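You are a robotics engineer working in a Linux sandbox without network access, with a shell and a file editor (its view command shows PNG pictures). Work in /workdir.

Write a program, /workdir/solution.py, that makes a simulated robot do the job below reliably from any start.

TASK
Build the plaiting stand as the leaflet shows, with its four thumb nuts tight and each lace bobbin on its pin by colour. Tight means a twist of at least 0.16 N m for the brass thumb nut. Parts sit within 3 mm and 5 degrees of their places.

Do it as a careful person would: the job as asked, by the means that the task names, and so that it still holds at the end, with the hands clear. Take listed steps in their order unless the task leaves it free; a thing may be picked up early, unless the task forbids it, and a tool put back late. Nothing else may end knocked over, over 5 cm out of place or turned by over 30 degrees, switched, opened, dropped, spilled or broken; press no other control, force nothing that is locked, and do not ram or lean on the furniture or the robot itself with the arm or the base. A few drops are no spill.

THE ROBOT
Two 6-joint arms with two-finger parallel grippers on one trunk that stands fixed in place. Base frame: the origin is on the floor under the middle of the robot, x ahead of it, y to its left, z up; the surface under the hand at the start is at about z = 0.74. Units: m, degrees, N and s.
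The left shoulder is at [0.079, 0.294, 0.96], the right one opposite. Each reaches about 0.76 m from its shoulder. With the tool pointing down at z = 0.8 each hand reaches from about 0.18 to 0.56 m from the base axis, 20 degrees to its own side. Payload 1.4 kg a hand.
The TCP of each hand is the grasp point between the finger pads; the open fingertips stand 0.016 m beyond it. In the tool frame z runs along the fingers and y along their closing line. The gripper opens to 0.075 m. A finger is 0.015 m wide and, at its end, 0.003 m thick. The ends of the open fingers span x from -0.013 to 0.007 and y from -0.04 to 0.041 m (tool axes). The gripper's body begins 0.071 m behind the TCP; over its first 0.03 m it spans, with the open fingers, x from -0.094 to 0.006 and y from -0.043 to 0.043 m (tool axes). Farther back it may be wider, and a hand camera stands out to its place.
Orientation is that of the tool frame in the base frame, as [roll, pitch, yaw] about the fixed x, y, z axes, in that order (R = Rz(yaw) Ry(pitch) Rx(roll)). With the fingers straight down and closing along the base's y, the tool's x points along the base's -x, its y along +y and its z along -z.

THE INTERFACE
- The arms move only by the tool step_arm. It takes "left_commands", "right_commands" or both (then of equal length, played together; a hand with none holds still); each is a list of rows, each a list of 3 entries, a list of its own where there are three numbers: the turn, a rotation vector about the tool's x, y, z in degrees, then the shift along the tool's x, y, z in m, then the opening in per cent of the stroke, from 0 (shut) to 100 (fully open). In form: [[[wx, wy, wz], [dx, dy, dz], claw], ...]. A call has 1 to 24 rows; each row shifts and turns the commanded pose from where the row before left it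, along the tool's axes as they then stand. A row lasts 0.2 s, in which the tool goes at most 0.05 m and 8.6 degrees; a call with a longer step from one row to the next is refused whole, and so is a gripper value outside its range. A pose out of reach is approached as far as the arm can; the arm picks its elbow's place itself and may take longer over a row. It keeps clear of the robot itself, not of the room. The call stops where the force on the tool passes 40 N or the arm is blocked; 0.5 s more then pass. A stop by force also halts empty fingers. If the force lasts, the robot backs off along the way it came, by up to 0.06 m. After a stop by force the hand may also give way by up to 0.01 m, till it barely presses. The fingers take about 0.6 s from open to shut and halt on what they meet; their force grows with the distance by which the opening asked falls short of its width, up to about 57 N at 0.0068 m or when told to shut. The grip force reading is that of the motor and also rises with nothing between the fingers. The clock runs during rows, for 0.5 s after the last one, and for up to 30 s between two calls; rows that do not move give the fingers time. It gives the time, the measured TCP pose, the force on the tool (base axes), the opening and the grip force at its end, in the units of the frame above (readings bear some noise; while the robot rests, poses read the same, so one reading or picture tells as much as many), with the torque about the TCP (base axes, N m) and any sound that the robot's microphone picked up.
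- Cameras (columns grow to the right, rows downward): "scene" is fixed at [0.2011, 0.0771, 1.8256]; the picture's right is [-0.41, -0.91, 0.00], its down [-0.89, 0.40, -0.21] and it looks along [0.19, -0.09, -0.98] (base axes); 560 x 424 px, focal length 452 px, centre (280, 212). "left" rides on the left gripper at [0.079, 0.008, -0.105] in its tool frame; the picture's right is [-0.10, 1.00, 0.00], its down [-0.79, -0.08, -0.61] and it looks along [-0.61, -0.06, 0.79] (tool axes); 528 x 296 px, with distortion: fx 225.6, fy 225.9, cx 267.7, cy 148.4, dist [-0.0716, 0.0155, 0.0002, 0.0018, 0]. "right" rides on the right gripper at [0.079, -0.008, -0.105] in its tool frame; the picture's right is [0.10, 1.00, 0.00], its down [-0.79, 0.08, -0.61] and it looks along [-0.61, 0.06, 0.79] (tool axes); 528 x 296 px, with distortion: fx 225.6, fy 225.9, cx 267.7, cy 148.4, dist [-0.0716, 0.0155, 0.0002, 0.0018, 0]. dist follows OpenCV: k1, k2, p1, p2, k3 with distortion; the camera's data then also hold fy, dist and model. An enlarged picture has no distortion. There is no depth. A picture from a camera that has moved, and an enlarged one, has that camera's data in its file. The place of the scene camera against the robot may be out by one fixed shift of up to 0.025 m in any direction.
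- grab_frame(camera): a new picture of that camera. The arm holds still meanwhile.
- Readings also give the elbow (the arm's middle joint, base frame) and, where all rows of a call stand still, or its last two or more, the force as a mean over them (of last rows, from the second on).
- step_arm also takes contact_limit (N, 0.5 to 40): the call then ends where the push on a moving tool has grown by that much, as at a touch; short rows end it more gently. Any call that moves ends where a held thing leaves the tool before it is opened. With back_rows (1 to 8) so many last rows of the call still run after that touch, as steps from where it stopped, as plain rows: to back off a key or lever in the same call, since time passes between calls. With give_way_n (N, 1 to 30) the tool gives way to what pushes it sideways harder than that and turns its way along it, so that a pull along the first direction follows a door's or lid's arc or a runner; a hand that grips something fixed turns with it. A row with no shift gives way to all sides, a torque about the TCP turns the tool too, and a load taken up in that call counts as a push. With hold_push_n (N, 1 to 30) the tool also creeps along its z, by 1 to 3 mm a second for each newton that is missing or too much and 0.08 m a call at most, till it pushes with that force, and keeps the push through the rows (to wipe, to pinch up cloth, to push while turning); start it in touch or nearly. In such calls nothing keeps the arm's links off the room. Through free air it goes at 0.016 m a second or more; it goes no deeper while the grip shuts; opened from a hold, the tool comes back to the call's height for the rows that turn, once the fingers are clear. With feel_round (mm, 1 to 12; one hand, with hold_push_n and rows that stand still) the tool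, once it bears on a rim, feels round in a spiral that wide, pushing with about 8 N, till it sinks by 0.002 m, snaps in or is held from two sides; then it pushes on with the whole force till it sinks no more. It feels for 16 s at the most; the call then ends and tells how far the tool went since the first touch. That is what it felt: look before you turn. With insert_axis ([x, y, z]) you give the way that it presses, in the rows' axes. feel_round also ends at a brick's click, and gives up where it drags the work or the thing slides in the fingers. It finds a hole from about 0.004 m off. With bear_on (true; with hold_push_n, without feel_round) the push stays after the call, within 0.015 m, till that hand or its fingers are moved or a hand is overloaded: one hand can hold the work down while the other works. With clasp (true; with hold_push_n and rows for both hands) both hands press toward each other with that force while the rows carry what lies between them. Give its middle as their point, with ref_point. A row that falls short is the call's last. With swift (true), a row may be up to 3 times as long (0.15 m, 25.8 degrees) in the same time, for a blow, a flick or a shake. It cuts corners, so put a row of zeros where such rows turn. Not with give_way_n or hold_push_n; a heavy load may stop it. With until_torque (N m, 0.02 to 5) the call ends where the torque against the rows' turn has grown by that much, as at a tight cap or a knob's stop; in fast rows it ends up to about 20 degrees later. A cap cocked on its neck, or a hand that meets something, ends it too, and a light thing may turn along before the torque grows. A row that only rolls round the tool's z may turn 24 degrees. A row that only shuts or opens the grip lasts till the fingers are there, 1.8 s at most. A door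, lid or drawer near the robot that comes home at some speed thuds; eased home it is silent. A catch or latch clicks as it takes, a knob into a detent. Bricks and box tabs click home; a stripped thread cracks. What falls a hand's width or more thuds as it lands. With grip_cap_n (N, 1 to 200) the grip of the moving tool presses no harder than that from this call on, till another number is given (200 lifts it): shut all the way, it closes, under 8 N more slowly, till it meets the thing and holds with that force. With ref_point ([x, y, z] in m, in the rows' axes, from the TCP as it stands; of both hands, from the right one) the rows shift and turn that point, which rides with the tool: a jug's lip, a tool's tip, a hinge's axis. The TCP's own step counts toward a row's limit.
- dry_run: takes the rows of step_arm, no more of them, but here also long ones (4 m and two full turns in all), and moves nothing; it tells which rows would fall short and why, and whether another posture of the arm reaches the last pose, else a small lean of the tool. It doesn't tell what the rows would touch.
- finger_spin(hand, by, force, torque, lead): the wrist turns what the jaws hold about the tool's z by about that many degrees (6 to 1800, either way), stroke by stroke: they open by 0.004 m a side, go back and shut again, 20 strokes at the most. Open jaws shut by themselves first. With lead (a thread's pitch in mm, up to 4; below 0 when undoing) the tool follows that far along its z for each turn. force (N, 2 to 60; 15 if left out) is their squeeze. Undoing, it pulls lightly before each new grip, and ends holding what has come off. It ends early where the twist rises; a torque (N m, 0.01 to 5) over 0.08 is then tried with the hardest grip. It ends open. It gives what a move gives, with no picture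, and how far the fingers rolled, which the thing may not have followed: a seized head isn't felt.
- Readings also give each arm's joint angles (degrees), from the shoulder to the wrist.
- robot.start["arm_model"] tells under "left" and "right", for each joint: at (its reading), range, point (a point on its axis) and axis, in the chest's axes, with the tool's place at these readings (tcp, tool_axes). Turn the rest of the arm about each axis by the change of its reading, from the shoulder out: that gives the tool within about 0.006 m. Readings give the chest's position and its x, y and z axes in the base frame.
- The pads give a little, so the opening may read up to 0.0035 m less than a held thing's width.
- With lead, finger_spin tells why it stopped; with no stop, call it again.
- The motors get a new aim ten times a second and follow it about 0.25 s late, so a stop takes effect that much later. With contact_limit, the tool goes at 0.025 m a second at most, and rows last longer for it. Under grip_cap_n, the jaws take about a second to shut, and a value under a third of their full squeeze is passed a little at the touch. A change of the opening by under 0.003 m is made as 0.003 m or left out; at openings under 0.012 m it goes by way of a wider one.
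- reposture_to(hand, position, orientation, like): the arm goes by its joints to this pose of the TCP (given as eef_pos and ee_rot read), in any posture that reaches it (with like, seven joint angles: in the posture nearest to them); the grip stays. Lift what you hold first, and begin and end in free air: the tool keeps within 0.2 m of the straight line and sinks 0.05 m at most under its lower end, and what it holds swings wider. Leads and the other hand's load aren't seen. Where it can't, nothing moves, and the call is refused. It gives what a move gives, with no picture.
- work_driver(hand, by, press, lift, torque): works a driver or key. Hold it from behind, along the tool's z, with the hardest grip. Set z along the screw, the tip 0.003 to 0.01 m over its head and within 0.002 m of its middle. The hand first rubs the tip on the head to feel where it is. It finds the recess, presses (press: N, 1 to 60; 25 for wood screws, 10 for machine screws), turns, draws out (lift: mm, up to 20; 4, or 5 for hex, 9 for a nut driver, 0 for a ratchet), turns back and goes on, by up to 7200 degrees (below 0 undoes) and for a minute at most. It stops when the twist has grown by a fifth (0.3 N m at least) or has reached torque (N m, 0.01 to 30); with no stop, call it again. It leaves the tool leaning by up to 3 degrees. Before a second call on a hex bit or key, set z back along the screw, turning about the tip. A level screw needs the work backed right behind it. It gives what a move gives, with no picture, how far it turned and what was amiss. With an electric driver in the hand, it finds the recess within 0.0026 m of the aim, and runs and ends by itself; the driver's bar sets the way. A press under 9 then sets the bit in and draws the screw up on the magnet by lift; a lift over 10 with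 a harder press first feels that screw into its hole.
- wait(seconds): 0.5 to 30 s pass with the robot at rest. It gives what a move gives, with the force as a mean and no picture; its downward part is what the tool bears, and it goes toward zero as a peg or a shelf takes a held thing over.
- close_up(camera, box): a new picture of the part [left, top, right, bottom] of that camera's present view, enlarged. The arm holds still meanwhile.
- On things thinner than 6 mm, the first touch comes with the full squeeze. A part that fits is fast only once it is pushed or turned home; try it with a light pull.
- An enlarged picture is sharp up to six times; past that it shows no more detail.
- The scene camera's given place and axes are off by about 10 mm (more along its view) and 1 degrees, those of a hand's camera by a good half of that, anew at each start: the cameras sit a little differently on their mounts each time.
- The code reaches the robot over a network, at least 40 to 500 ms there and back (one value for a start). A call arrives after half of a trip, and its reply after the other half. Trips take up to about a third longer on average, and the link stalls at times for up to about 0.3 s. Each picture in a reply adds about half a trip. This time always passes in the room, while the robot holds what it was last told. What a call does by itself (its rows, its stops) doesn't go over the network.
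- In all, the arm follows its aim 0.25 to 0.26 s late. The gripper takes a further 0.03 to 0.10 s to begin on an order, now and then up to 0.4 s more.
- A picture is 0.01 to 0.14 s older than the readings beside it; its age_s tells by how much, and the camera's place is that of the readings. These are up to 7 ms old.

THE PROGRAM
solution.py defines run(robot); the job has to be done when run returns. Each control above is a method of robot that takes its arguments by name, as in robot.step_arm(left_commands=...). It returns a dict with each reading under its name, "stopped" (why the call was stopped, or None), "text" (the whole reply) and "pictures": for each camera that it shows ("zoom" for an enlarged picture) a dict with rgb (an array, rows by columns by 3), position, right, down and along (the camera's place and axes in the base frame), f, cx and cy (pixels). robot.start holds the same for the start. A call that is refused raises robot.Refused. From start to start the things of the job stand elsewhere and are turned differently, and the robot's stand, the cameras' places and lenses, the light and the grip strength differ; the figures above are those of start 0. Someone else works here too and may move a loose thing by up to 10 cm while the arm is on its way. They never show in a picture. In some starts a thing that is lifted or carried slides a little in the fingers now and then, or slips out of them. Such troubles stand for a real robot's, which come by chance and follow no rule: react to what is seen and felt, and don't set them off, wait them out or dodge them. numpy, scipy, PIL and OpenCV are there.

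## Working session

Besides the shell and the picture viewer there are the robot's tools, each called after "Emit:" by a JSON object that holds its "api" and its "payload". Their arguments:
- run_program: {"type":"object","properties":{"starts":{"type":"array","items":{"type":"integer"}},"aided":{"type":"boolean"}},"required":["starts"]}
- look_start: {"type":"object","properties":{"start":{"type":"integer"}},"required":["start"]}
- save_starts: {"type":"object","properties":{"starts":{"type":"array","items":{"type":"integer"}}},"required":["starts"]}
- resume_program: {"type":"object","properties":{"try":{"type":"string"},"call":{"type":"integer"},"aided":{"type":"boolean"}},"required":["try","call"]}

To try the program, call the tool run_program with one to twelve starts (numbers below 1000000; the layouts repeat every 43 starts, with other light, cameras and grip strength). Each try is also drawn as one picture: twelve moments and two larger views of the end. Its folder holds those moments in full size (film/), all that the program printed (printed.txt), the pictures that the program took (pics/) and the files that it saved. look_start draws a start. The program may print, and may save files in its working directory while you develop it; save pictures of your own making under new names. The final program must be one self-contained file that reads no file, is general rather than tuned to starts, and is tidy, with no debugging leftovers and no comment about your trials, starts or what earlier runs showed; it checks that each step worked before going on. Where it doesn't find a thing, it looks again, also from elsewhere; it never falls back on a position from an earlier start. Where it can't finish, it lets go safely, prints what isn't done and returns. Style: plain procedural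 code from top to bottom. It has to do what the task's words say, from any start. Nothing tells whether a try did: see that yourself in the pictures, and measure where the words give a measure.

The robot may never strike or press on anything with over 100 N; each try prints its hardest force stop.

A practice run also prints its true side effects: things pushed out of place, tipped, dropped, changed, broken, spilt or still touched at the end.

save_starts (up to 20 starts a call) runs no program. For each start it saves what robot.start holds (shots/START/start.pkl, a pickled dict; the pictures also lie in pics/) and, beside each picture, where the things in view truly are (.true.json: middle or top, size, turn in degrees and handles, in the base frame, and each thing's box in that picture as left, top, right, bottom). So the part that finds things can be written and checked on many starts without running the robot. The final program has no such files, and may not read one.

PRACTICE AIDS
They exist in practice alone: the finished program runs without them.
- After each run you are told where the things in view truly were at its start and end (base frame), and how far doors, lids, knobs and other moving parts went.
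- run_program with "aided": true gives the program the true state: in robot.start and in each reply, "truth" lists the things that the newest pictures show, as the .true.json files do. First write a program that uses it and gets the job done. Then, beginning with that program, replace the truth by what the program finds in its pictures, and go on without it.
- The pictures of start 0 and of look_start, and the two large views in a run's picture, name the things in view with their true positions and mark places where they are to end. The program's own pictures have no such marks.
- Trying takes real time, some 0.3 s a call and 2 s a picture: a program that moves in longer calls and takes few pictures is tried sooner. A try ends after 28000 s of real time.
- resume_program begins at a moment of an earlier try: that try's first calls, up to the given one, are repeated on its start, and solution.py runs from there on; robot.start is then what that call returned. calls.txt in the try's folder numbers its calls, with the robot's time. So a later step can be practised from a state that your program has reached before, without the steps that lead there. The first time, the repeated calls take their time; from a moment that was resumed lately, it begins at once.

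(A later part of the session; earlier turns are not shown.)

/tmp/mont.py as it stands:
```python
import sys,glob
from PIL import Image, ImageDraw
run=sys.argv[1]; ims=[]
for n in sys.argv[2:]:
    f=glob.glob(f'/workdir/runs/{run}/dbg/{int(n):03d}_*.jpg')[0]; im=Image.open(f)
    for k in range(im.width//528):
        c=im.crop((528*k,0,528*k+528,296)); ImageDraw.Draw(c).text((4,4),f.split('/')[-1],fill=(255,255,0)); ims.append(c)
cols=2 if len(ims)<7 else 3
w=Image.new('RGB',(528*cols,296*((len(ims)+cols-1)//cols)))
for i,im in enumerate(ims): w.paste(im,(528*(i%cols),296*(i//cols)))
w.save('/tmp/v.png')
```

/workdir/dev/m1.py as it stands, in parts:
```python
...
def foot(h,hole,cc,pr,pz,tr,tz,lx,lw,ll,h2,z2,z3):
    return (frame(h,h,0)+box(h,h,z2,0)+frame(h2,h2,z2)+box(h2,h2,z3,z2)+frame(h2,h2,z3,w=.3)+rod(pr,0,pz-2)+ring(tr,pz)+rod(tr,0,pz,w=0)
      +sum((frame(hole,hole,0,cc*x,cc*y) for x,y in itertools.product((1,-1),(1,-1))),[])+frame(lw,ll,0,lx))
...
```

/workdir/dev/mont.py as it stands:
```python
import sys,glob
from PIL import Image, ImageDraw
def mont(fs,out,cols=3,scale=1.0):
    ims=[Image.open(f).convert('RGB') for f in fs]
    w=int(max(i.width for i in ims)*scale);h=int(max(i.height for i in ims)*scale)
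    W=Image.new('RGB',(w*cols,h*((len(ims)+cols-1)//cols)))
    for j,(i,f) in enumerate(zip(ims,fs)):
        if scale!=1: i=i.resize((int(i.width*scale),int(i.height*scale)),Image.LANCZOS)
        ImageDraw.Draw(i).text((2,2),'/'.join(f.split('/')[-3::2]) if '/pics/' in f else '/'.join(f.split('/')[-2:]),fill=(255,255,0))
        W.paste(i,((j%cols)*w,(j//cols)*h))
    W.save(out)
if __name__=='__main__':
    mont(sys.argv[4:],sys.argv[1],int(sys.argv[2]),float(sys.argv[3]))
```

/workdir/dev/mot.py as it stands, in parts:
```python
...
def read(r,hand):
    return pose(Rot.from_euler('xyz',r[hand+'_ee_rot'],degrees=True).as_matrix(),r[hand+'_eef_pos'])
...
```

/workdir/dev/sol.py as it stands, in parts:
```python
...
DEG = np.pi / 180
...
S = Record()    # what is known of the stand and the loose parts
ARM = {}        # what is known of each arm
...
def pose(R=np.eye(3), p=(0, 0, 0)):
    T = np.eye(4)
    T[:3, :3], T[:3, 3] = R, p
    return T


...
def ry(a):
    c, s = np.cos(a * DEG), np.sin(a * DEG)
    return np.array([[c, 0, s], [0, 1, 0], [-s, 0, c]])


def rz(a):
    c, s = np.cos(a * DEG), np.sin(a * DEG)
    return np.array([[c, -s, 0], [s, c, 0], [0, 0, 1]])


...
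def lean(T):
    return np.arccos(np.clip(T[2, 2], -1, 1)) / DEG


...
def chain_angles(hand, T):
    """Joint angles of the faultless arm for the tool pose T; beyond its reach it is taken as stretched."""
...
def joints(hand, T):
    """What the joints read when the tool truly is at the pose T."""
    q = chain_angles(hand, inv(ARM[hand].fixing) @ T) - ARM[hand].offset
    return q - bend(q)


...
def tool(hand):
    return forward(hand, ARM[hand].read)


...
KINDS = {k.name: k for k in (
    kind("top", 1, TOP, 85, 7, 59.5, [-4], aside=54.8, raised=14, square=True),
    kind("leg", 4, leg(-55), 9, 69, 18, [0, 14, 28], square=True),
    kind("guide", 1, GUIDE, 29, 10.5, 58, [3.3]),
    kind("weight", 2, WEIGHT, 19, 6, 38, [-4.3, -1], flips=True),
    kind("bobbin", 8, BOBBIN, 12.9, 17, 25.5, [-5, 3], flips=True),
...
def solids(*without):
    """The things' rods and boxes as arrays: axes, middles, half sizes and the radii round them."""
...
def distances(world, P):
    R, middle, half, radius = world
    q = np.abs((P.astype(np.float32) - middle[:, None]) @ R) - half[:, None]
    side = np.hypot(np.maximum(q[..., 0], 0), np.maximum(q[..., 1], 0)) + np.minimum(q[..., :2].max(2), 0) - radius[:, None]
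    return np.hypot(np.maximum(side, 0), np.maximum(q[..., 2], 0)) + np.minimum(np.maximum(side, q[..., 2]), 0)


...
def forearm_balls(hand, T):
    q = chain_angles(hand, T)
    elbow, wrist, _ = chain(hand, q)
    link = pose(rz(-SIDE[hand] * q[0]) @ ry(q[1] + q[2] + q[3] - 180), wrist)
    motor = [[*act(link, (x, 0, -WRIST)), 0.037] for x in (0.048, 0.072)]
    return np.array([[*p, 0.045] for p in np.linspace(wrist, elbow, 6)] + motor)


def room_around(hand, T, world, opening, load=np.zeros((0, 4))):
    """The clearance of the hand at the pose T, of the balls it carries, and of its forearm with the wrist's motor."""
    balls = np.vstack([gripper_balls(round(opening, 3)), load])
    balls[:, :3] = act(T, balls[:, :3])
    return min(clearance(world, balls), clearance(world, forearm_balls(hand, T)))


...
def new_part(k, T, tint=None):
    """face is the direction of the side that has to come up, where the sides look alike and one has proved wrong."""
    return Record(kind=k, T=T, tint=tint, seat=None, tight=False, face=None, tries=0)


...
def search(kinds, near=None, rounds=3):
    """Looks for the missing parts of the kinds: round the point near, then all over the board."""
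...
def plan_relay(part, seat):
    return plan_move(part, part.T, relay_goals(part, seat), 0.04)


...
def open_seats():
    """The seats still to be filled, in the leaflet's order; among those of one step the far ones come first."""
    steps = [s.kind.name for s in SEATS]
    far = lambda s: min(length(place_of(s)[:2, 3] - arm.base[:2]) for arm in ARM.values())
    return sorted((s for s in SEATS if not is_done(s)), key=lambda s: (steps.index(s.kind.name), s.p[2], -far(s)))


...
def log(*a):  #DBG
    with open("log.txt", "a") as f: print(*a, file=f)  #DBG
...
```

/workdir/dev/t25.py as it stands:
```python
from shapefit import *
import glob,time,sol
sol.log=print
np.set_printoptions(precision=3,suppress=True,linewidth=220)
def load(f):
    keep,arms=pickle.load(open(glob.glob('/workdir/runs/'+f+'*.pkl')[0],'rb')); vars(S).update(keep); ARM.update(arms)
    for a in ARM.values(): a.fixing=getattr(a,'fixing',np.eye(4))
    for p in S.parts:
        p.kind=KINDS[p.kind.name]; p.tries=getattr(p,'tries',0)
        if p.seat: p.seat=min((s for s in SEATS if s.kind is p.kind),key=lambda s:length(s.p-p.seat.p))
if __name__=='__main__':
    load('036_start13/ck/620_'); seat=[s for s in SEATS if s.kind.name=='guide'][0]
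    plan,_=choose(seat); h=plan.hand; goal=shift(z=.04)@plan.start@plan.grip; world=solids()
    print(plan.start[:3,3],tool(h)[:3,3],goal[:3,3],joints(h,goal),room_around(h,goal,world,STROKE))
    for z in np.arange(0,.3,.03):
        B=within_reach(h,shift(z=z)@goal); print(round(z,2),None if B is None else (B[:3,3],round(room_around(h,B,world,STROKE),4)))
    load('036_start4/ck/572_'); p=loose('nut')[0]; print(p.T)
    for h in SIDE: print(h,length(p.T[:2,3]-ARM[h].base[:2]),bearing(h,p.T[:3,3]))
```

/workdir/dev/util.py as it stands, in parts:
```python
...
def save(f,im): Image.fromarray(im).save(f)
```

```bash
cd /workdir/runs; grep -n "held up" -B7 043_start36/log.txt 043_start31/log.txt | cut -c1-210; grep -n "way to the bobbin" -B12 043_start31/log.txt | cut -c1-200; cd ../dev; for r in 042 043; do for d in /workdir/runs/${r}_start*; do python3 brief.py $(basename $d) | grep " top\[" | sed 's/HOLD[^ ]*//g' | awk -v d=$(basename $d) '{n=gsub(/ a\(/," a("); printf "%s %s%s n=%d ", d,$1,$2,n; k=0; for(i=1;i<=NF;i++) if($i ~ /^a\(/){k++; if(k==1||k==n) printf "%s ",$i}; print ""}'; done; done
```

```text
043_start36/log.txt-216-   [073_stand t=259.7]
043_start36/log.txt-217-   in place? leg 0.84 0.9 [ 0.   0.  -0.4 -0.1 -0.   0. ]
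043_start36/log.txt-218-   [074_placed t=259.7]
043_start36/log.txt-219-== checkpoint set_leg: call 152 t=261.4 wall=17:54:10 cpu=77
043_start36/log.txt-220-plan leg left tilt 45 cost 25.4 yaws 0 0 lean 0 0 width 0.018000000000000002
043_start36/log.txt-221-inspect leg 0.87 [ 0.4  2.6 -0.5  0.  -0.  -0.3]
043_start36/log.txt-222-   [075_inspect_leg t=278.2]
043_start36/log.txt:223:   held up [12.6 -7.4 21.6 -2.1 -4.   0.1] []
043_start36/log.txt-224-TROUBLE the left hand did not get through
043_start36/log.txt-225-== checkpoint trouble: call 160 t=282.8 wall=17:54:48 cpu=81
043_start36/log.txt-226-plan leg left tilt 45 cost 39.0 yaws -1 0 lean 0 0 width 0.018000000000000002
043_start36/log.txt-227-plan leg left tilt 55 cost 31.9 yaws 0 0 lean 0 0 width 0.018000000000000002
043_start36/log.txt-228-inspect leg 0.83 [ 5.5  2.1 -0.4  0.   0.   0.3]
043_start36/log.txt-229-   [076_inspect_leg t=291.5]
043_start36/log.txt:230:   held up [ 8.2 -5.7 25.2 -2.2 -3.2  0.3] []
--
043_start31/log.txt-980-      settle [ 4.  -0.9 10.6  0.3 -1.2 -0.1]
043_start31/log.txt-981-      settle [ 6.   1.9 11.9  0.2 -2.   0.2]
043_start31/log.txt-982-      settle [ 8.5  1.6 12.4  0.3 -2.5  0.2]
043_start31/log.txt-983-      settle [ 8.5  1.8 12.3  0.4 -2.4  0.3]
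043_start31/log.txt-984-TROUBLE the way to the bobbin is blocked
043_start31/log.txt-985-== checkpoint trouble: call 935 t=2138.0 wall=19:53:24 cpu=245
043_start31/log.txt-986-plan bobbin right tilt 35 cost 22.8 yaws 90 29 lean 0 0 width 0.025500000000000002
043_start31/log.txt:987:   held up [-11.7  -3.2 -16.8  -1.3   3.8  -0.5] []
043_start31/log.txt-988-TROUBLE the right hand did not get through
043_start31/log.txt-989-== checkpoint trouble: call 938 t=2151.7 wall=19:54:23 cpu=252
043_start31/log.txt-990-plan bobbin right tilt 55 cost 34.1 yaws 30 29 lean 0 0 width 0.025500000000000002
043_start31/log.txt:991:   held up [-13.2  -4.1 -23.5  -1.    4.3  -0.2] []
972-   [238_stand t=2113.4]
973-   in place? bobbin 0.82 0.82 [-0.  -0.1  0.1  0.1  0.1  0. ]
974-   [239_placed t=2113.4]
975-== checkpoint set_bobbin: call 924 t=2115.0 wall=19:52:23 cpu=239
976-plan bobbin right tilt 55 cost 19.5 yaws 30 29 lean 0 0 width 0.025500000000000002
977-inspect bobbin 0.81 [ 0.3  0.1 -0.5  0.  -0.  -0. ]
978-   [240_inspect_bobbin t=2130.7]
979-      settle [ 4.   0.8 11.6  0.2 -1.6 -0.1]
980-      settle [ 4.  -0.9 10.6  0.3 -1.2 -0.1]
981-      settle [ 6.   1.9 11.9  0.2 -2.   0.2]
982-      settle [ 8.5  1.6 12.4  0.3 -2.5  0.2]
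983-      settle [ 8.5  1.8 12.3  0.4 -2.4  0.3]
984:TROUBLE the way to the bobbin is blocked
042_start20 top[left15] n=1 a(-0.4,0.9,-7.4) 
042_start21 top[left35] n=20 a(4.1,-1.4,-1.5) a(-0.9,-0.0,1.6) 
042_start21 top[left35] n=8 a(3.2,-0.8,-0.5) a(-1.9,2.3,-7.3) 
042_start22 top[left10] n=1 a(-0.1,1.4,-9.0) 
042_start23 top[left20] n=1 a(-0.5,1.4,-11) 
042_start25 top[left10] n=7 a(1.3,-0.7,0.1) a(-0.4,1.5,-7.6) 
042_start26 top[left15] n=20 a(1.1,0.2,0.4) a(-0.8,2.0,0.4) 
042_start26 top[left25] n=1 a(-0.6,0.2,-9.1) 
042_start27 top[left10] n=1 a(6.6,-5.5,-3.0) 
042_start28 top[left20] n=1 a(-0.6,1.2,-10) 
042_start29 top[left10] n=1 a(-0.9,1.4,-11) 
042_start46 top[left10] n=1 a(-0.7,0.4,-10) 
042_start51 top[left15] n=9 a(1.2,-3.3,-1.3) a(0.2,-0.0,-10) 
043_start30 top[left15] n=1 a(-0.5,0.9,-6.9) 
043_start31 top[left30] n=32 a(2.1,-0.5,1.3) a(-4.0,1.9,1.2) 
043_start31 top[left40] n=1 a(-0.5,0.1,-7.9) 
043_start32 top[left10] n=9 a(-0.1,-5.4,-2.1) a(-0.6,-0.7,-6.2) 
043_start33 top[left20] n=17 a(3.6,-3.4,-0.1) a(0.4,1.5,-9.4) 
043_start34 top[left10] n=1 a(3.0,-2.5,-2.0) 
043_start35 top[left35] n=17 a(5.0,-2.3,0.3) a(1.4,-0.2,-5.4) 
043_start36 top[left10] n=1 a(-0.7,0.8,-10) 
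043_start37 top[left20] n=17 a(1.7,-1.5,-0.6) a(-1.8,-0.6,-7.9) 
043_start38 top[left10] n=1 a(-0.1,0.6,-12) 
043_start39 top[left20] n=17 a(2.3,-0.6,1.0) a(-1.3,0.8,-13) 
043_start40 top[left10] n=1 a(7.5,-5.8,-3.4) 
043_start41 top[left10] n=1 a(0.1,-1.6,-2.3) 
```

```bash
cd /workdir/runs; for s in 33 35 39; do echo == $s; sed -n '/hover_top/,/set_top/p' 043_start$s/log.txt | grep "attempt\|seen\|hover\|sink" | sed 's/\] \[[^]]*\] [0-9.]*$/]/' | awk '/seen/{printf " %s", $0; next} /sink/{printf " S%s", $5; next} {printf "\n%s", $0}' | tr -s ' ' | cut -c1-170; echo; done; sed -n '155,166p' 043_start36/calls.txt | cut -c1-250
```

```text
== 33

== checkpoint hover_top: call 291 t=554.5 wall=18:03:44 cpu=134
 attempt 0 [ 3.6 -3.4 -0.1] offset [0. 0. 0.] drift [-1. 2.7 -6.2 1.1 1.2 -0.3] seen [ 3.6 -3.4 -0.1]
 attempt 1 [0.3 0.9 0.4] offset [-0.3 0.3 0. ] drift [ 0.1 1.5 -6.2 1.1 1.2 -0.3] seen [0.3 0.9 0.4]
 attempt 2 [ 1.7 -2. -0.3] offset [-0.9 0.3 0. ] drift [-0. 1.8 -6.2 1.1 1.2 -0.3] seen [ 1.7 -2. -0.3]
 attempt 3 [-0.1 0.1 0.3] offset [-0.6 0. 0. ] drift [ 0.8 1. -6.2 1.1 1.2 -0.3] seen [-0.1 0.1 0.3]
 attempt 4 [-0.7 0.3 0.5] offset [-1.2 0.3 0. ] drift [ 0.7 1.2 -6.2 1.1 1.2 -0.3] seen [-0.7 0.3 0.5]
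 attempt 5 [0.1 0.2 0.8] offset [-1.5 0.9 0. ] drift [ 0.8 1.3 -6.2 1.1 1.2 -0.3] seen [0.1 0.2 0.8]
 attempt 6 [-0.9 1.2 0.5] offset [-1.5 0.9 0. ] drift [ 1.1 1.1 -6.2 1.1 1.2 -0.3] seen [-0.9 1.2 0.5]
 attempt 7 [0.1 0.8 0.3] offset [-1.8 0. 0. ] drift [ 1.1 1.3 -6.2 1.1 1.2 -0.3] seen [0.1 0.8 0.3]
 attempt 8 [-0.7 0.4 0.3] offset [-1.8 0. 0. ] drift [ 1.6 1.7 -6.2 1.1 1.2 -0.3] seen [-0.7 0.4 0.3]
 attempt 9 [-0.2 -1. 0.3] offset [-1.8 -0.3 -0. ] drift [ 1.9 2. -6.2 1.1 1.2 -0.3] seen [-0.2 -1. 0.3]
 attempt 10 [-1.4 0.5 0.4] offset [-1.8 0. 0. ] drift [ 2.3 1.7 -6.2 1.1 1.2 -0.3] seen [-1.4 0.5 0.4]
 attempt 11 [-1.3 -0.8 0.6] offset [-1.8 -0.6 -0. ] drift [ 2.2 2. -6.2 1.1 1.2 -0.3] seen [-1.3 -0.8 0.6]
 attempt 12 [-2.8 0.7 0.4] offset [-2.1 1.2 0. ] drift [ 2.2 2. -6.2 1.1 1.2 -0.3] seen [-2.8 0.7 0.4]
 attempt 13 [0.3 2.4 0.3] offset [-1.2 2.1 0. ] drift [ 1.7 1.9 -6.2 1.1 1.2 -0.3] seen [0.3 2.4 0.3]
 attempt 14 [-0.8 0.3 0.8] offset [-1.8 1.8 0. ] drift [ 2.1 2.1 -6.2 1.1 1.2 -0.3] seen [-0.8 0.3 0.8]
 attempt 15 [-1.5 2.5 0.5] offset [-1.8 1.8 0. ] drift [ 2.3 1.6 -6.2 1.1 1.2 -0.3] seen [-1.5 2.5 0.5]
== checkpoint hover_top: call 328 t=626.5 wall=18:07:48 cpu=137
 attempt 0 [ 0.4 1.5 -9.4] offset [0. 0. 0.] drift [ 0.1 2.6 -5.6 1.3 0.9 -0.3] S[1.3, S[3.9, S[4.6,

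== 35

== checkpoint hover_top: call 251 t=449.6 wall=18:00:25 cpu=87
 attempt 0 [ 5. -2.3 0.3] offset [0. 0. 0.] drift [-1.6 2.9 -6.2 1.1 1. -0.1] seen [ 5.4 -2.3 0.6]
 attempt 1 [ 2.1 -0.9 1.6] offset [-1.8 0.9 0. ] drift [ 0.1 2.1 -6.2 1.1 1. -0.1] seen [ 2.4 -0.8 1.7]
 attempt 2 [-0.5 0.9 1.7] offset [-2.7 1.2 0. ] drift [ 1.4 1.6 -6.2 1.1 1. -0.1] seen [-0.4 0.9 1.7]
 attempt 3 [-2. 0.4 1.5] offset [-3.9 1.8 0. ] drift [ 2. 1.6 -6.2 1.1 1. -0.1] seen [-1.9 0.4 1.5]
 attempt 4 [-3. 1.9 1.4] offset [-3.9 1.8 0. ] drift [ 2.5 1.2 -6.2 1.1 1. -0.1] seen [-2.9 1.9 1.5]
 attempt 5 [-4.8 2.4 1.2] offset [-4.2 1.5 0. ] drift [ 2.6 1.4 -6.2 1.1 1. -0.1] seen [-4.7 2.4 1.2]
 attempt 6 [-4. 0.6 1.7] offset [-3.9 0.9 0. ] drift [ 2.1 1.8 -6.2 1.1 1. -0.1] seen [-3.9 0.7 1.7]
 attempt 7 [-4.7 4.2 1.1] offset [-3.3 3. 0. ] drift [ 1.8 1.9 -6.2 1.1 1. -0.1] seen [-4.7 4.2 1.1]
 attempt 8 [-1.4 1.9 1.4] offset [-3.3 2.7 0. ] drift [ 1. 2.5 -6.2 1.1 1. -0.1] seen [-1.4 1.9 1.5]
 attempt 9 [-2.3 1.8 1.6] offset [-3.3 2.7 0. ] drift [ 1.5 2.3 -6.2 1.1 1. -0.1] seen [-2.2 1.8 1.6]
 attempt 10 [-2.1 3.4 1.8] offset [-3.3 3. 0. ] drift [ 1.7 2.1 -6.2 1.1 1. -0.1] seen [-2.1 3.3 1.9]
 attempt 11 [-3.6 2.7 1.2] offset [-3.6 2.7 0. ] drift [ 1.9 2.4 -6.2 1.1 1. -0.1] seen [-3.5 2.7 1.2]
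 attempt 12 [-3.3 -0.2 1.9] offset [-4.8 0.9 0. ] drift [ 1.7 2.5 -6.2 1.1 1. -0.1] seen [-3.2 -0.2 2. ]
 attempt 13 [-5.3 1.4 1.5] offset [-5.1 1.2 0. ] drift [ 2. 2.3 -6.2 1.1 1. -0.1] seen [-5.3 1.4 1.5]
 attempt 14 [-2.4 0.1 1.9] offset [-3.9 1.2 0. ] drift [ 1.7 2.5 -6.2 1.1 1. -0.1] seen [-2.4 0.1 1.9]
 attempt 15 [-3.1 0.8 1.6] offset [-3.9 1.5 0. ] drift [ 2. 2.2 -6.2 1.1 1. -0.1] seen [-3.1 0.8 1.6]
== checkpoint hover_top: call 288 t=522.0 wall=18:05:03 cpu=91
 attempt 0 [ 1.4 -0.2 -5.4] offset [0. 0. 0.] drift [-0.5 1.9 -4.2 0.8 0.5 -0.4] S10.4] S3.2] S3.9]

== 39

== checkpoint hover_top: call 253 t=507.5 wall=18:01:34 cpu=103
 attempt 0 [ 2.3 -0.6 1. ] offset [0. 0. 0.] drift [-2. 2.5 -5.2 1.1 1.2 -0.5] seen [ 2.3 -0.6 1. ]
 attempt 1 [0.1 0.5 1. ] offset [-1.5 0.9 0. ] drift [-1.3 2.3 -5.2 1.1 1.2 -0.5] seen [0.1 0.5 1. ]
 attempt 2 [-0.7 0.3 0.8] offset [-1.8 0.9 0. ] drift [-0.9 2.3 -5.2 1.1 1.2 -0.5] seen [-0.7 0.3 0.7]
 attempt 3 [-1.3 0. 1. ] offset [-2.1 0.9 0. ] drift [-0.8 2.1 -5.2 1.1 1.2 -0.5] seen [-1.3 0. 1. ]
 attempt 4 [-0.5 0.4 1.3] offset [-2.1 1.2 0. ] drift [-0.8 1.9 -5.2 1.1 1.2 -0.5] seen [-0.5 0.4 1.3]
 attempt 5 [-3.5 1.2 0.9] offset [-2.1 1.2 0. ] drift [-0.5 1.7 -5.2 1.1 1.2 -0.5] seen [-3.5 1.2 0.9]
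 attempt 6 [-1.4 2.4 0.8] offset [-1.8 1.5 0. ] drift [-1.3 1.8 -5.2 1.1 1.2 -0.5] seen [-1.4 2.4 0.7]
 attempt 7 [-1. 1.1 0.7] offset [-2.1 0.9 0. ] drift [-1.5 2.2 -5.2 1.1 1.2 -0.5] seen [-1. 1.1 0.6]
 attempt 8 [-1.9 0.2 1.1] offset [-2.4 0.6 0. ] drift [-1.3 2.4 -5.2 1.1 1.2 -0.5] seen [-1.9 0.2 1.1]
 attempt 9 [-1.5 0. 1.1] offset [-2.4 1.2 0. ] drift [-1.4 2.3 -5.2 1.1 1.2 -0.5] seen [-1.5 0. 1.1]
 attempt 10 [-2.8 1.5 0.7] offset [-2.4 1.5 0. ] drift [-1.2 2. -5.2 1.1 1.2 -0.5] seen [-2.8 1.5 0.7]
 attempt 11 [-2.5 -0. 0.9] offset [-2.7 -0.6 -0. ] drift [-1.7 2. -5.2 1.1 1.2 -0.5] seen [-2.5 -0. 0.9]
 attempt 12 [-2.1 1.3 0.6] offset [-1.5 1.8 0. ] drift [-1.9 2.4 -5.2 1.1 1.2 -0.5] seen [-2.1 1.3 0.6]
 attempt 13 [1.5 0.8 1.1] offset [-0.3 2.4 0. ] drift [-2.4 2.3 -5.2 1.1 1.2 -0.5] seen [1.5 0.8 1.1]
 attempt 14 [-0.1 1.3 1.1] offset [-0.3 2.4 0. ] drift [-1.9 1.8 -5.2 1.1 1.2 -0.5] seen [-0.2 1.3 1.1]
 attempt 15 [-2.5 -0.7 0.7] offset [-2.7 -1.2 -0. ] drift [-2.1 1.5 -5.2 1.1 1.2 -0.5] seen [-2.5 -0.7 0.7]
== checkpoint hover_top: call 290 t=581.2 wall=18:05:52 cpu=107
 attempt 0 [ -1.3 0.8 -13.1] offset [0. 0. 0.] drift [-1.2 1.9 -3.3 0.9 0.8 -0.3] S[1.8, S[4.2,

155 278.2 s step_arm
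156 278.4 s close_up
157 278.6 s close_up
158 280.8 s step_arm
159 281.6 s step_arm
160 282.8 s wait
161 291.5 s step_arm
162 291.7 s close_up
163 291.9 s close_up
164 294.0 s step_arm
165 294.9 s step_arm
166 296.0 s wait
```

```bash
cd /workdir; python3 /tmp/mont.py 043_start41 104 105 107 111 255 259
```

```text
(no output)
```

View /tmp/v.png

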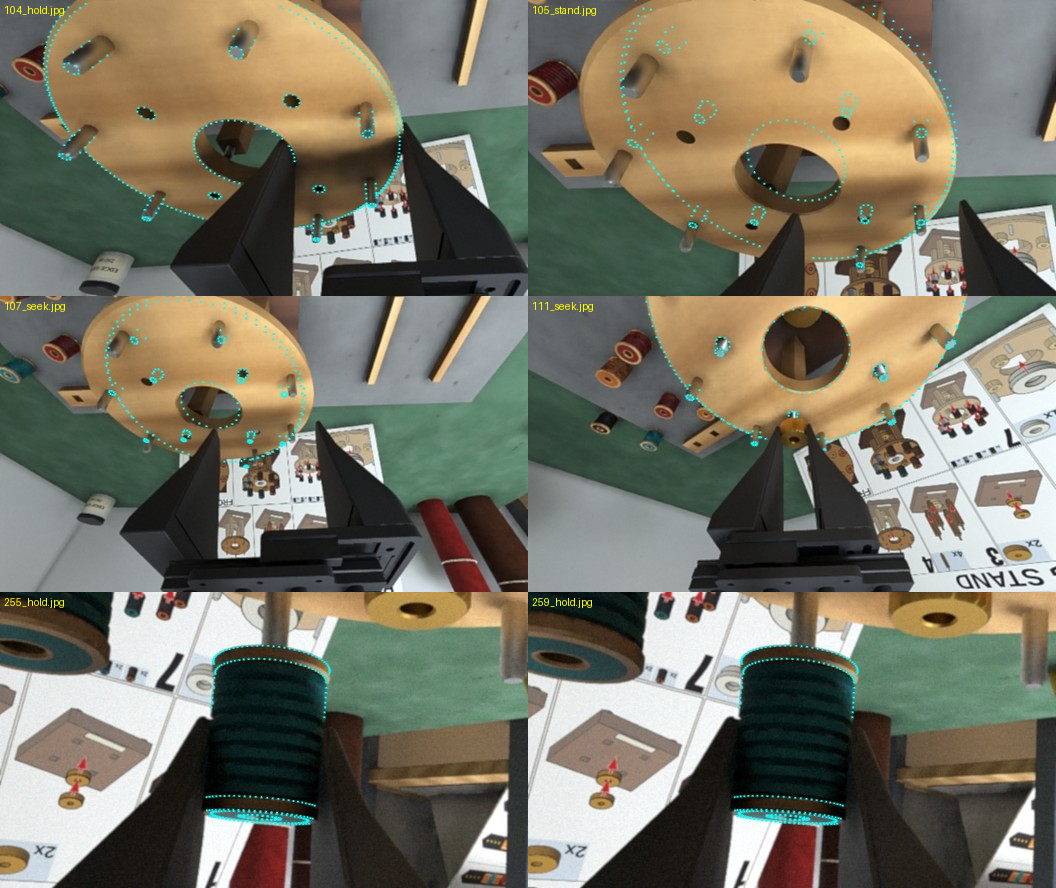

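```bash
cd /workdir/runs; cat > /tmp/st.py <<'EOF'
import glob,re,collections
import numpy as np
res=collections.defaultdict(list); natt=collections.defaultdict(list)
for f in sorted(glob.glob('04[0-3]_start*/log.txt')):
    kind=None; last=None; n=0
    L=open(f).read().splitlines()
    for i,l in enumerate(L):
        m=re.search(r'checkpoint hover_(\w+)',l)
        if m: kind=m.group(1); last=None
        if l.startswith('   attempt'): last=None; n=int(l.split()[1])+1
        if l.startswith('   sink'):
            last=[float(v) for v in re.findall(r'-?[\d.]+',l.split(']')[0])]
            nxt=[x for x in L[i+1:i+14] if not x.startswith('   [')]
            if not nxt[0].startswith('   sink'):
                rest=[x for x in nxt if x.startswith(('   in place','   attempt','TROUBLE','      seen','== check'))]
                if rest and not rest[0].startswith(('   attempt','      seen')):
                    ok=rest[0].startswith('   in place') and float(rest[0].split()[3])>0.5
                    res[kind].append((last[2],ok,f.split('/')[0],last[:2])); natt[kind,f[:3]].append(n)
for k,v in res.items():
    print(k,len(v),'bad',[(a,c,d) for a,b,c,d in v if not b],'high',sorted([(a,b) for a,b,c,d in v if a>3.5]))
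for k,v in sorted(natt.items()): print(k,np.bincount(v)[1:])
EOF
python3 /tmp/st.py; sed -n '/hover_top/,/set_top/p' 043_start40/log.txt | grep "attempt\|sink\|place" | cut -c1-120;  sed -n '/hover_top/,/set_top/p' 043_start34/log.txt | grep "attempt\|sink\|place" | cut -c1-120
```

```text
weight 72 bad [] high []
leg 143 bad [] high [(3.6, True), (3.7, True), (5.0, True), (6.8, True)]
top 35 bad [(16.6, '043_start41', [3.0, -11.7])] high [(3.9, True), (7.6, True), (16.6, False)]
guide 30 bad [] high []
bobbin 236 bad [(10.7, '043_start41', [7.4, 10.8])] high [(4.0, True), (10.7, False)]
('bobbin', '041') [58  6  6  2]
('bobbin', '042') [60 16  3  0  0  0  1]
('bobbin', '043') [72  9  2  1]
('guide', '041') [9]
('guide', '042') [8 2]
('guide', '043') [11]
('leg', '041') [30 10  2  1  1  0  2  0  1  1]
('leg', '042') [30  7  0  3  3  0  0  2  0  2]
('leg', '043') [27 14  4  0  0  2  0  1]
('top', '041') [8 0 2 0 1 1]
('top', '042') [8 0 0 0 0 0 1 1 1]
('top', '043') [11  0  0  0  0  0  0  0  1]
('weight', '041') [24]
('weight', '042') [22  2]
('weight', '043') [24]
   attempt 0 [ 7.5 -5.8 -3.4] offset [0. 0. 0.] drift [-0.3  2.1  2.8  0.7  0.  -0.1] [1.4, 0.7, 3.0] 417.9
   sink [ 5.1 -4.8  6. ] [0.4, 0.6, -0.4]
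   sink [ 2.6 -2.8  0.7] [0.6, 1.5, 4.4]
   in place? top 0.76 0.77 [ 0.   0.1  0.2  0.  -0.2  0.1]
   [098_placed t=425.0]
   attempt 0 [ 3.  -2.5 -2. ] offset [0. 0. 0.] drift [-1.4  2.9 -4.8  1.   0.7  0.2] [-2.8, 1.5, -0.4] 413.4
   sink [ 2.3 -2.7 17.6] [1.8, -0.7, -2.0]
   sink [ 1.5 -1.6  9.1] [2.3, -0.1, -1.2]
   sink [ 0.4 -0.2  3.2] [1.7, -0.7, 1.0]
   sink [-0.3 -0.4  3.4] [2.4, -0.5, -0.2]
   in place? top 0.78 0.76 [-0.2  0.1  0.3 -0.   0.  -0.1]
   [092_placed t=422.2]
```

```bash
cd /workdir/dev; cat > t51.py <<'EOF'
from t25 import *
for f,h in (('043_start36/ck/160_','left'),('043_start36/ck/166_','left'),('043_start31/ck/935_','right'),('043_start31/ck/938_','right'),('043_start31/ck/942_','right')):
    load(f); a=ARM[h]; T=tool(h)
    print(f,T[:3,3],'read',a.read,'true',chain_angles(h,T),'aim-read',a.aim-a.read,S.reply[h+'_force'],S.reply[h+'_elbow'])
    w=solids(); fb=forearm_balls(h,T); print('   forearm',(distances(w,fb[:,:3])-fb[:,3]).min(0).round(3),'which',(distances(w,fb[:,:3])).argmin(0),'hand',room_around(h,T,w,a.gap))
    print('   failed',S.failed[-1][:3,3],joints(h,S.failed[-1]),room_around(h,S.failed[-1],w,a.gap), 'foot',S.foot[:3,3])
load('043_start37/ck/660_'); sol.log=lambda *a:None
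for yaw in (7,):
    nut=new_part(KINDS['nut'],pose(rz(yaw)@ry(90),[.317,.248,.7505])); S.parts.append(nut); t=time.time()
    p=plan_relay(nut,open_seats()[0]); print(p and (p.hand,p.cost,p.width,lean(p.goal),np.arctan2(p.grip[0,2],-p.grip[2,2])/DEG,(p.start@p.grip)[:3,2]),time.time()-t)
EOF
python3 t51.py; cd ..; python3 /tmp/mont.py 043_start36 75 76; cp /tmp/v.png /tmp/v1.png; python3 /tmp/mont.py 043_start31 240; python3 -c "
from PIL import Image
a=Image.open('/tmp/v1.png');b=Image.open('/tmp/v.png');w=Image.new('RGB',(a.width,a.height+b.height));w.paste(a,(0,0));w.paste(b,(0,a.height));w.save('/tmp/v.png')"
```

```text
043_start36/ck/160_ [ 0.587 -0.035  0.874] read [ 38.819  54.27   58.374  21.413 116.801  27.063] true [ 37.508  56.856  54.726  25.148 115.994  27.371] aim-read [-0.083  0.143  0.06  -0.196 -0.3   -0.003] [-2.8, 0.2, -0.6] [0.2431, 0.153, 1.1139]
   forearm [0.15  0.165 0.19  0.21  0.192 0.181 0.134 0.144] which [19 19 19  0  0  0  7 11] hand -0.0022010118700563908
   failed [ 0.575 -0.028  0.839] [ 38.747  56.137  60.614  21.884 115.787  27.481] 0.004999998025596142 foot [0.495 0.116 0.785]
043_start36/ck/166_ [ 0.587 -0.087  0.878] read [ 44.562  58.999  53.935  14.033 125.653  27.688] true [ 43.173  61.678  50.223  17.648 124.692  27.816] aim-read [-0.083  0.117  0.335 -0.219 -0.141  0.007] [-1.7, 0.7, -0.1] [0.236, 0.1269, 1.0961]
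   forearm [0.168 0.176 0.194 0.186 0.171 0.16  0.137 0.147] which [19 19 19  0  0  0 15 15] hand -0.0012564905919134617
   failed [ 0.578 -0.081  0.837] [ 44.49   61.527  55.889  13.773 124.864  28.007] 0.004999996162950993 foot [0.495 0.116 0.785]
043_start31/ck/935_ [ 0.544 -0.071  0.804] read [ 24.098  39.08  114.22  -32.551  84.653  -0.565] true [ 24.337  40.382 112.261 -29.891  85.66   -3.895] aim-read [ 0.201  0.937  0.649  0.8   -0.264  0.674] [1.6, -2.0, 9.4] [0.2298, -0.2241, 1.165]
   forearm [0.153 0.175 0.174 0.184 0.203 0.23  0.097 0.099] which [55  0  0  0  0  0 67 68] hand 0.006194428075104952
   failed [ 0.535 -0.073  0.78 ] [ 24.187  41.766 114.757 -33.432  84.406   0.121] 0.0021862623691558843 foot [0.543 0.065 0.785]
043_start31/ck/938_ [ 0.528 -0.076  0.805] read [ 18.867  58.188  58.808  52.292  55.592 -63.125] true [ 19.236  60.421  54.952  55.575  56.894 -66.026] aim-read [-0.057 -0.254  0.119 -0.047  0.369 -0.396] [-0.5, -0.3, 5.7] [0.2911, -0.2209, 1.0989]
   forearm [0.122 0.155 0.188 0.224 0.21  0.189 0.074 0.073] which [38 38 68 68  0  0 39 39] hand -0.0014990316703915596
   failed [ 0.541 -0.074  0.783] [ 18.738  58.929  62.954  43.458  55.881 -64.136] 0.005238615442067385 foot [0.543 0.065 0.785]
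043_start31/ck/942_ [ 0.515 -0.08   0.783] read [ 24.203  38.115 114.698 -23.079  84.092   1.42 ] true [ 24.431  39.421 112.758 -20.502  85.168  -1.883] aim-read [-0.035 -1.169 -0.167 -0.773 -0.106 -0.583] [0.8, -0.3, 2.0] [0.2269, -0.225, 1.1679]
   forearm [0.156 0.175 0.175 0.185 0.205 0.232 0.094 0.093] which [55  0  0  0  0  0 55 67] hand 0.006454761140048504
   failed [ 0.535 -0.073  0.78 ] [ 24.187  41.766 114.757 -33.432  84.406   0.121] 0.0021862623691558843 foot [0.543 0.065 0.785]
('left', np.float64(49.0318347221739), 0.012, np.float64(90.0), np.float64(90.0), array([-0.011,  0.087, -0.996])) 4.779228210449219
```

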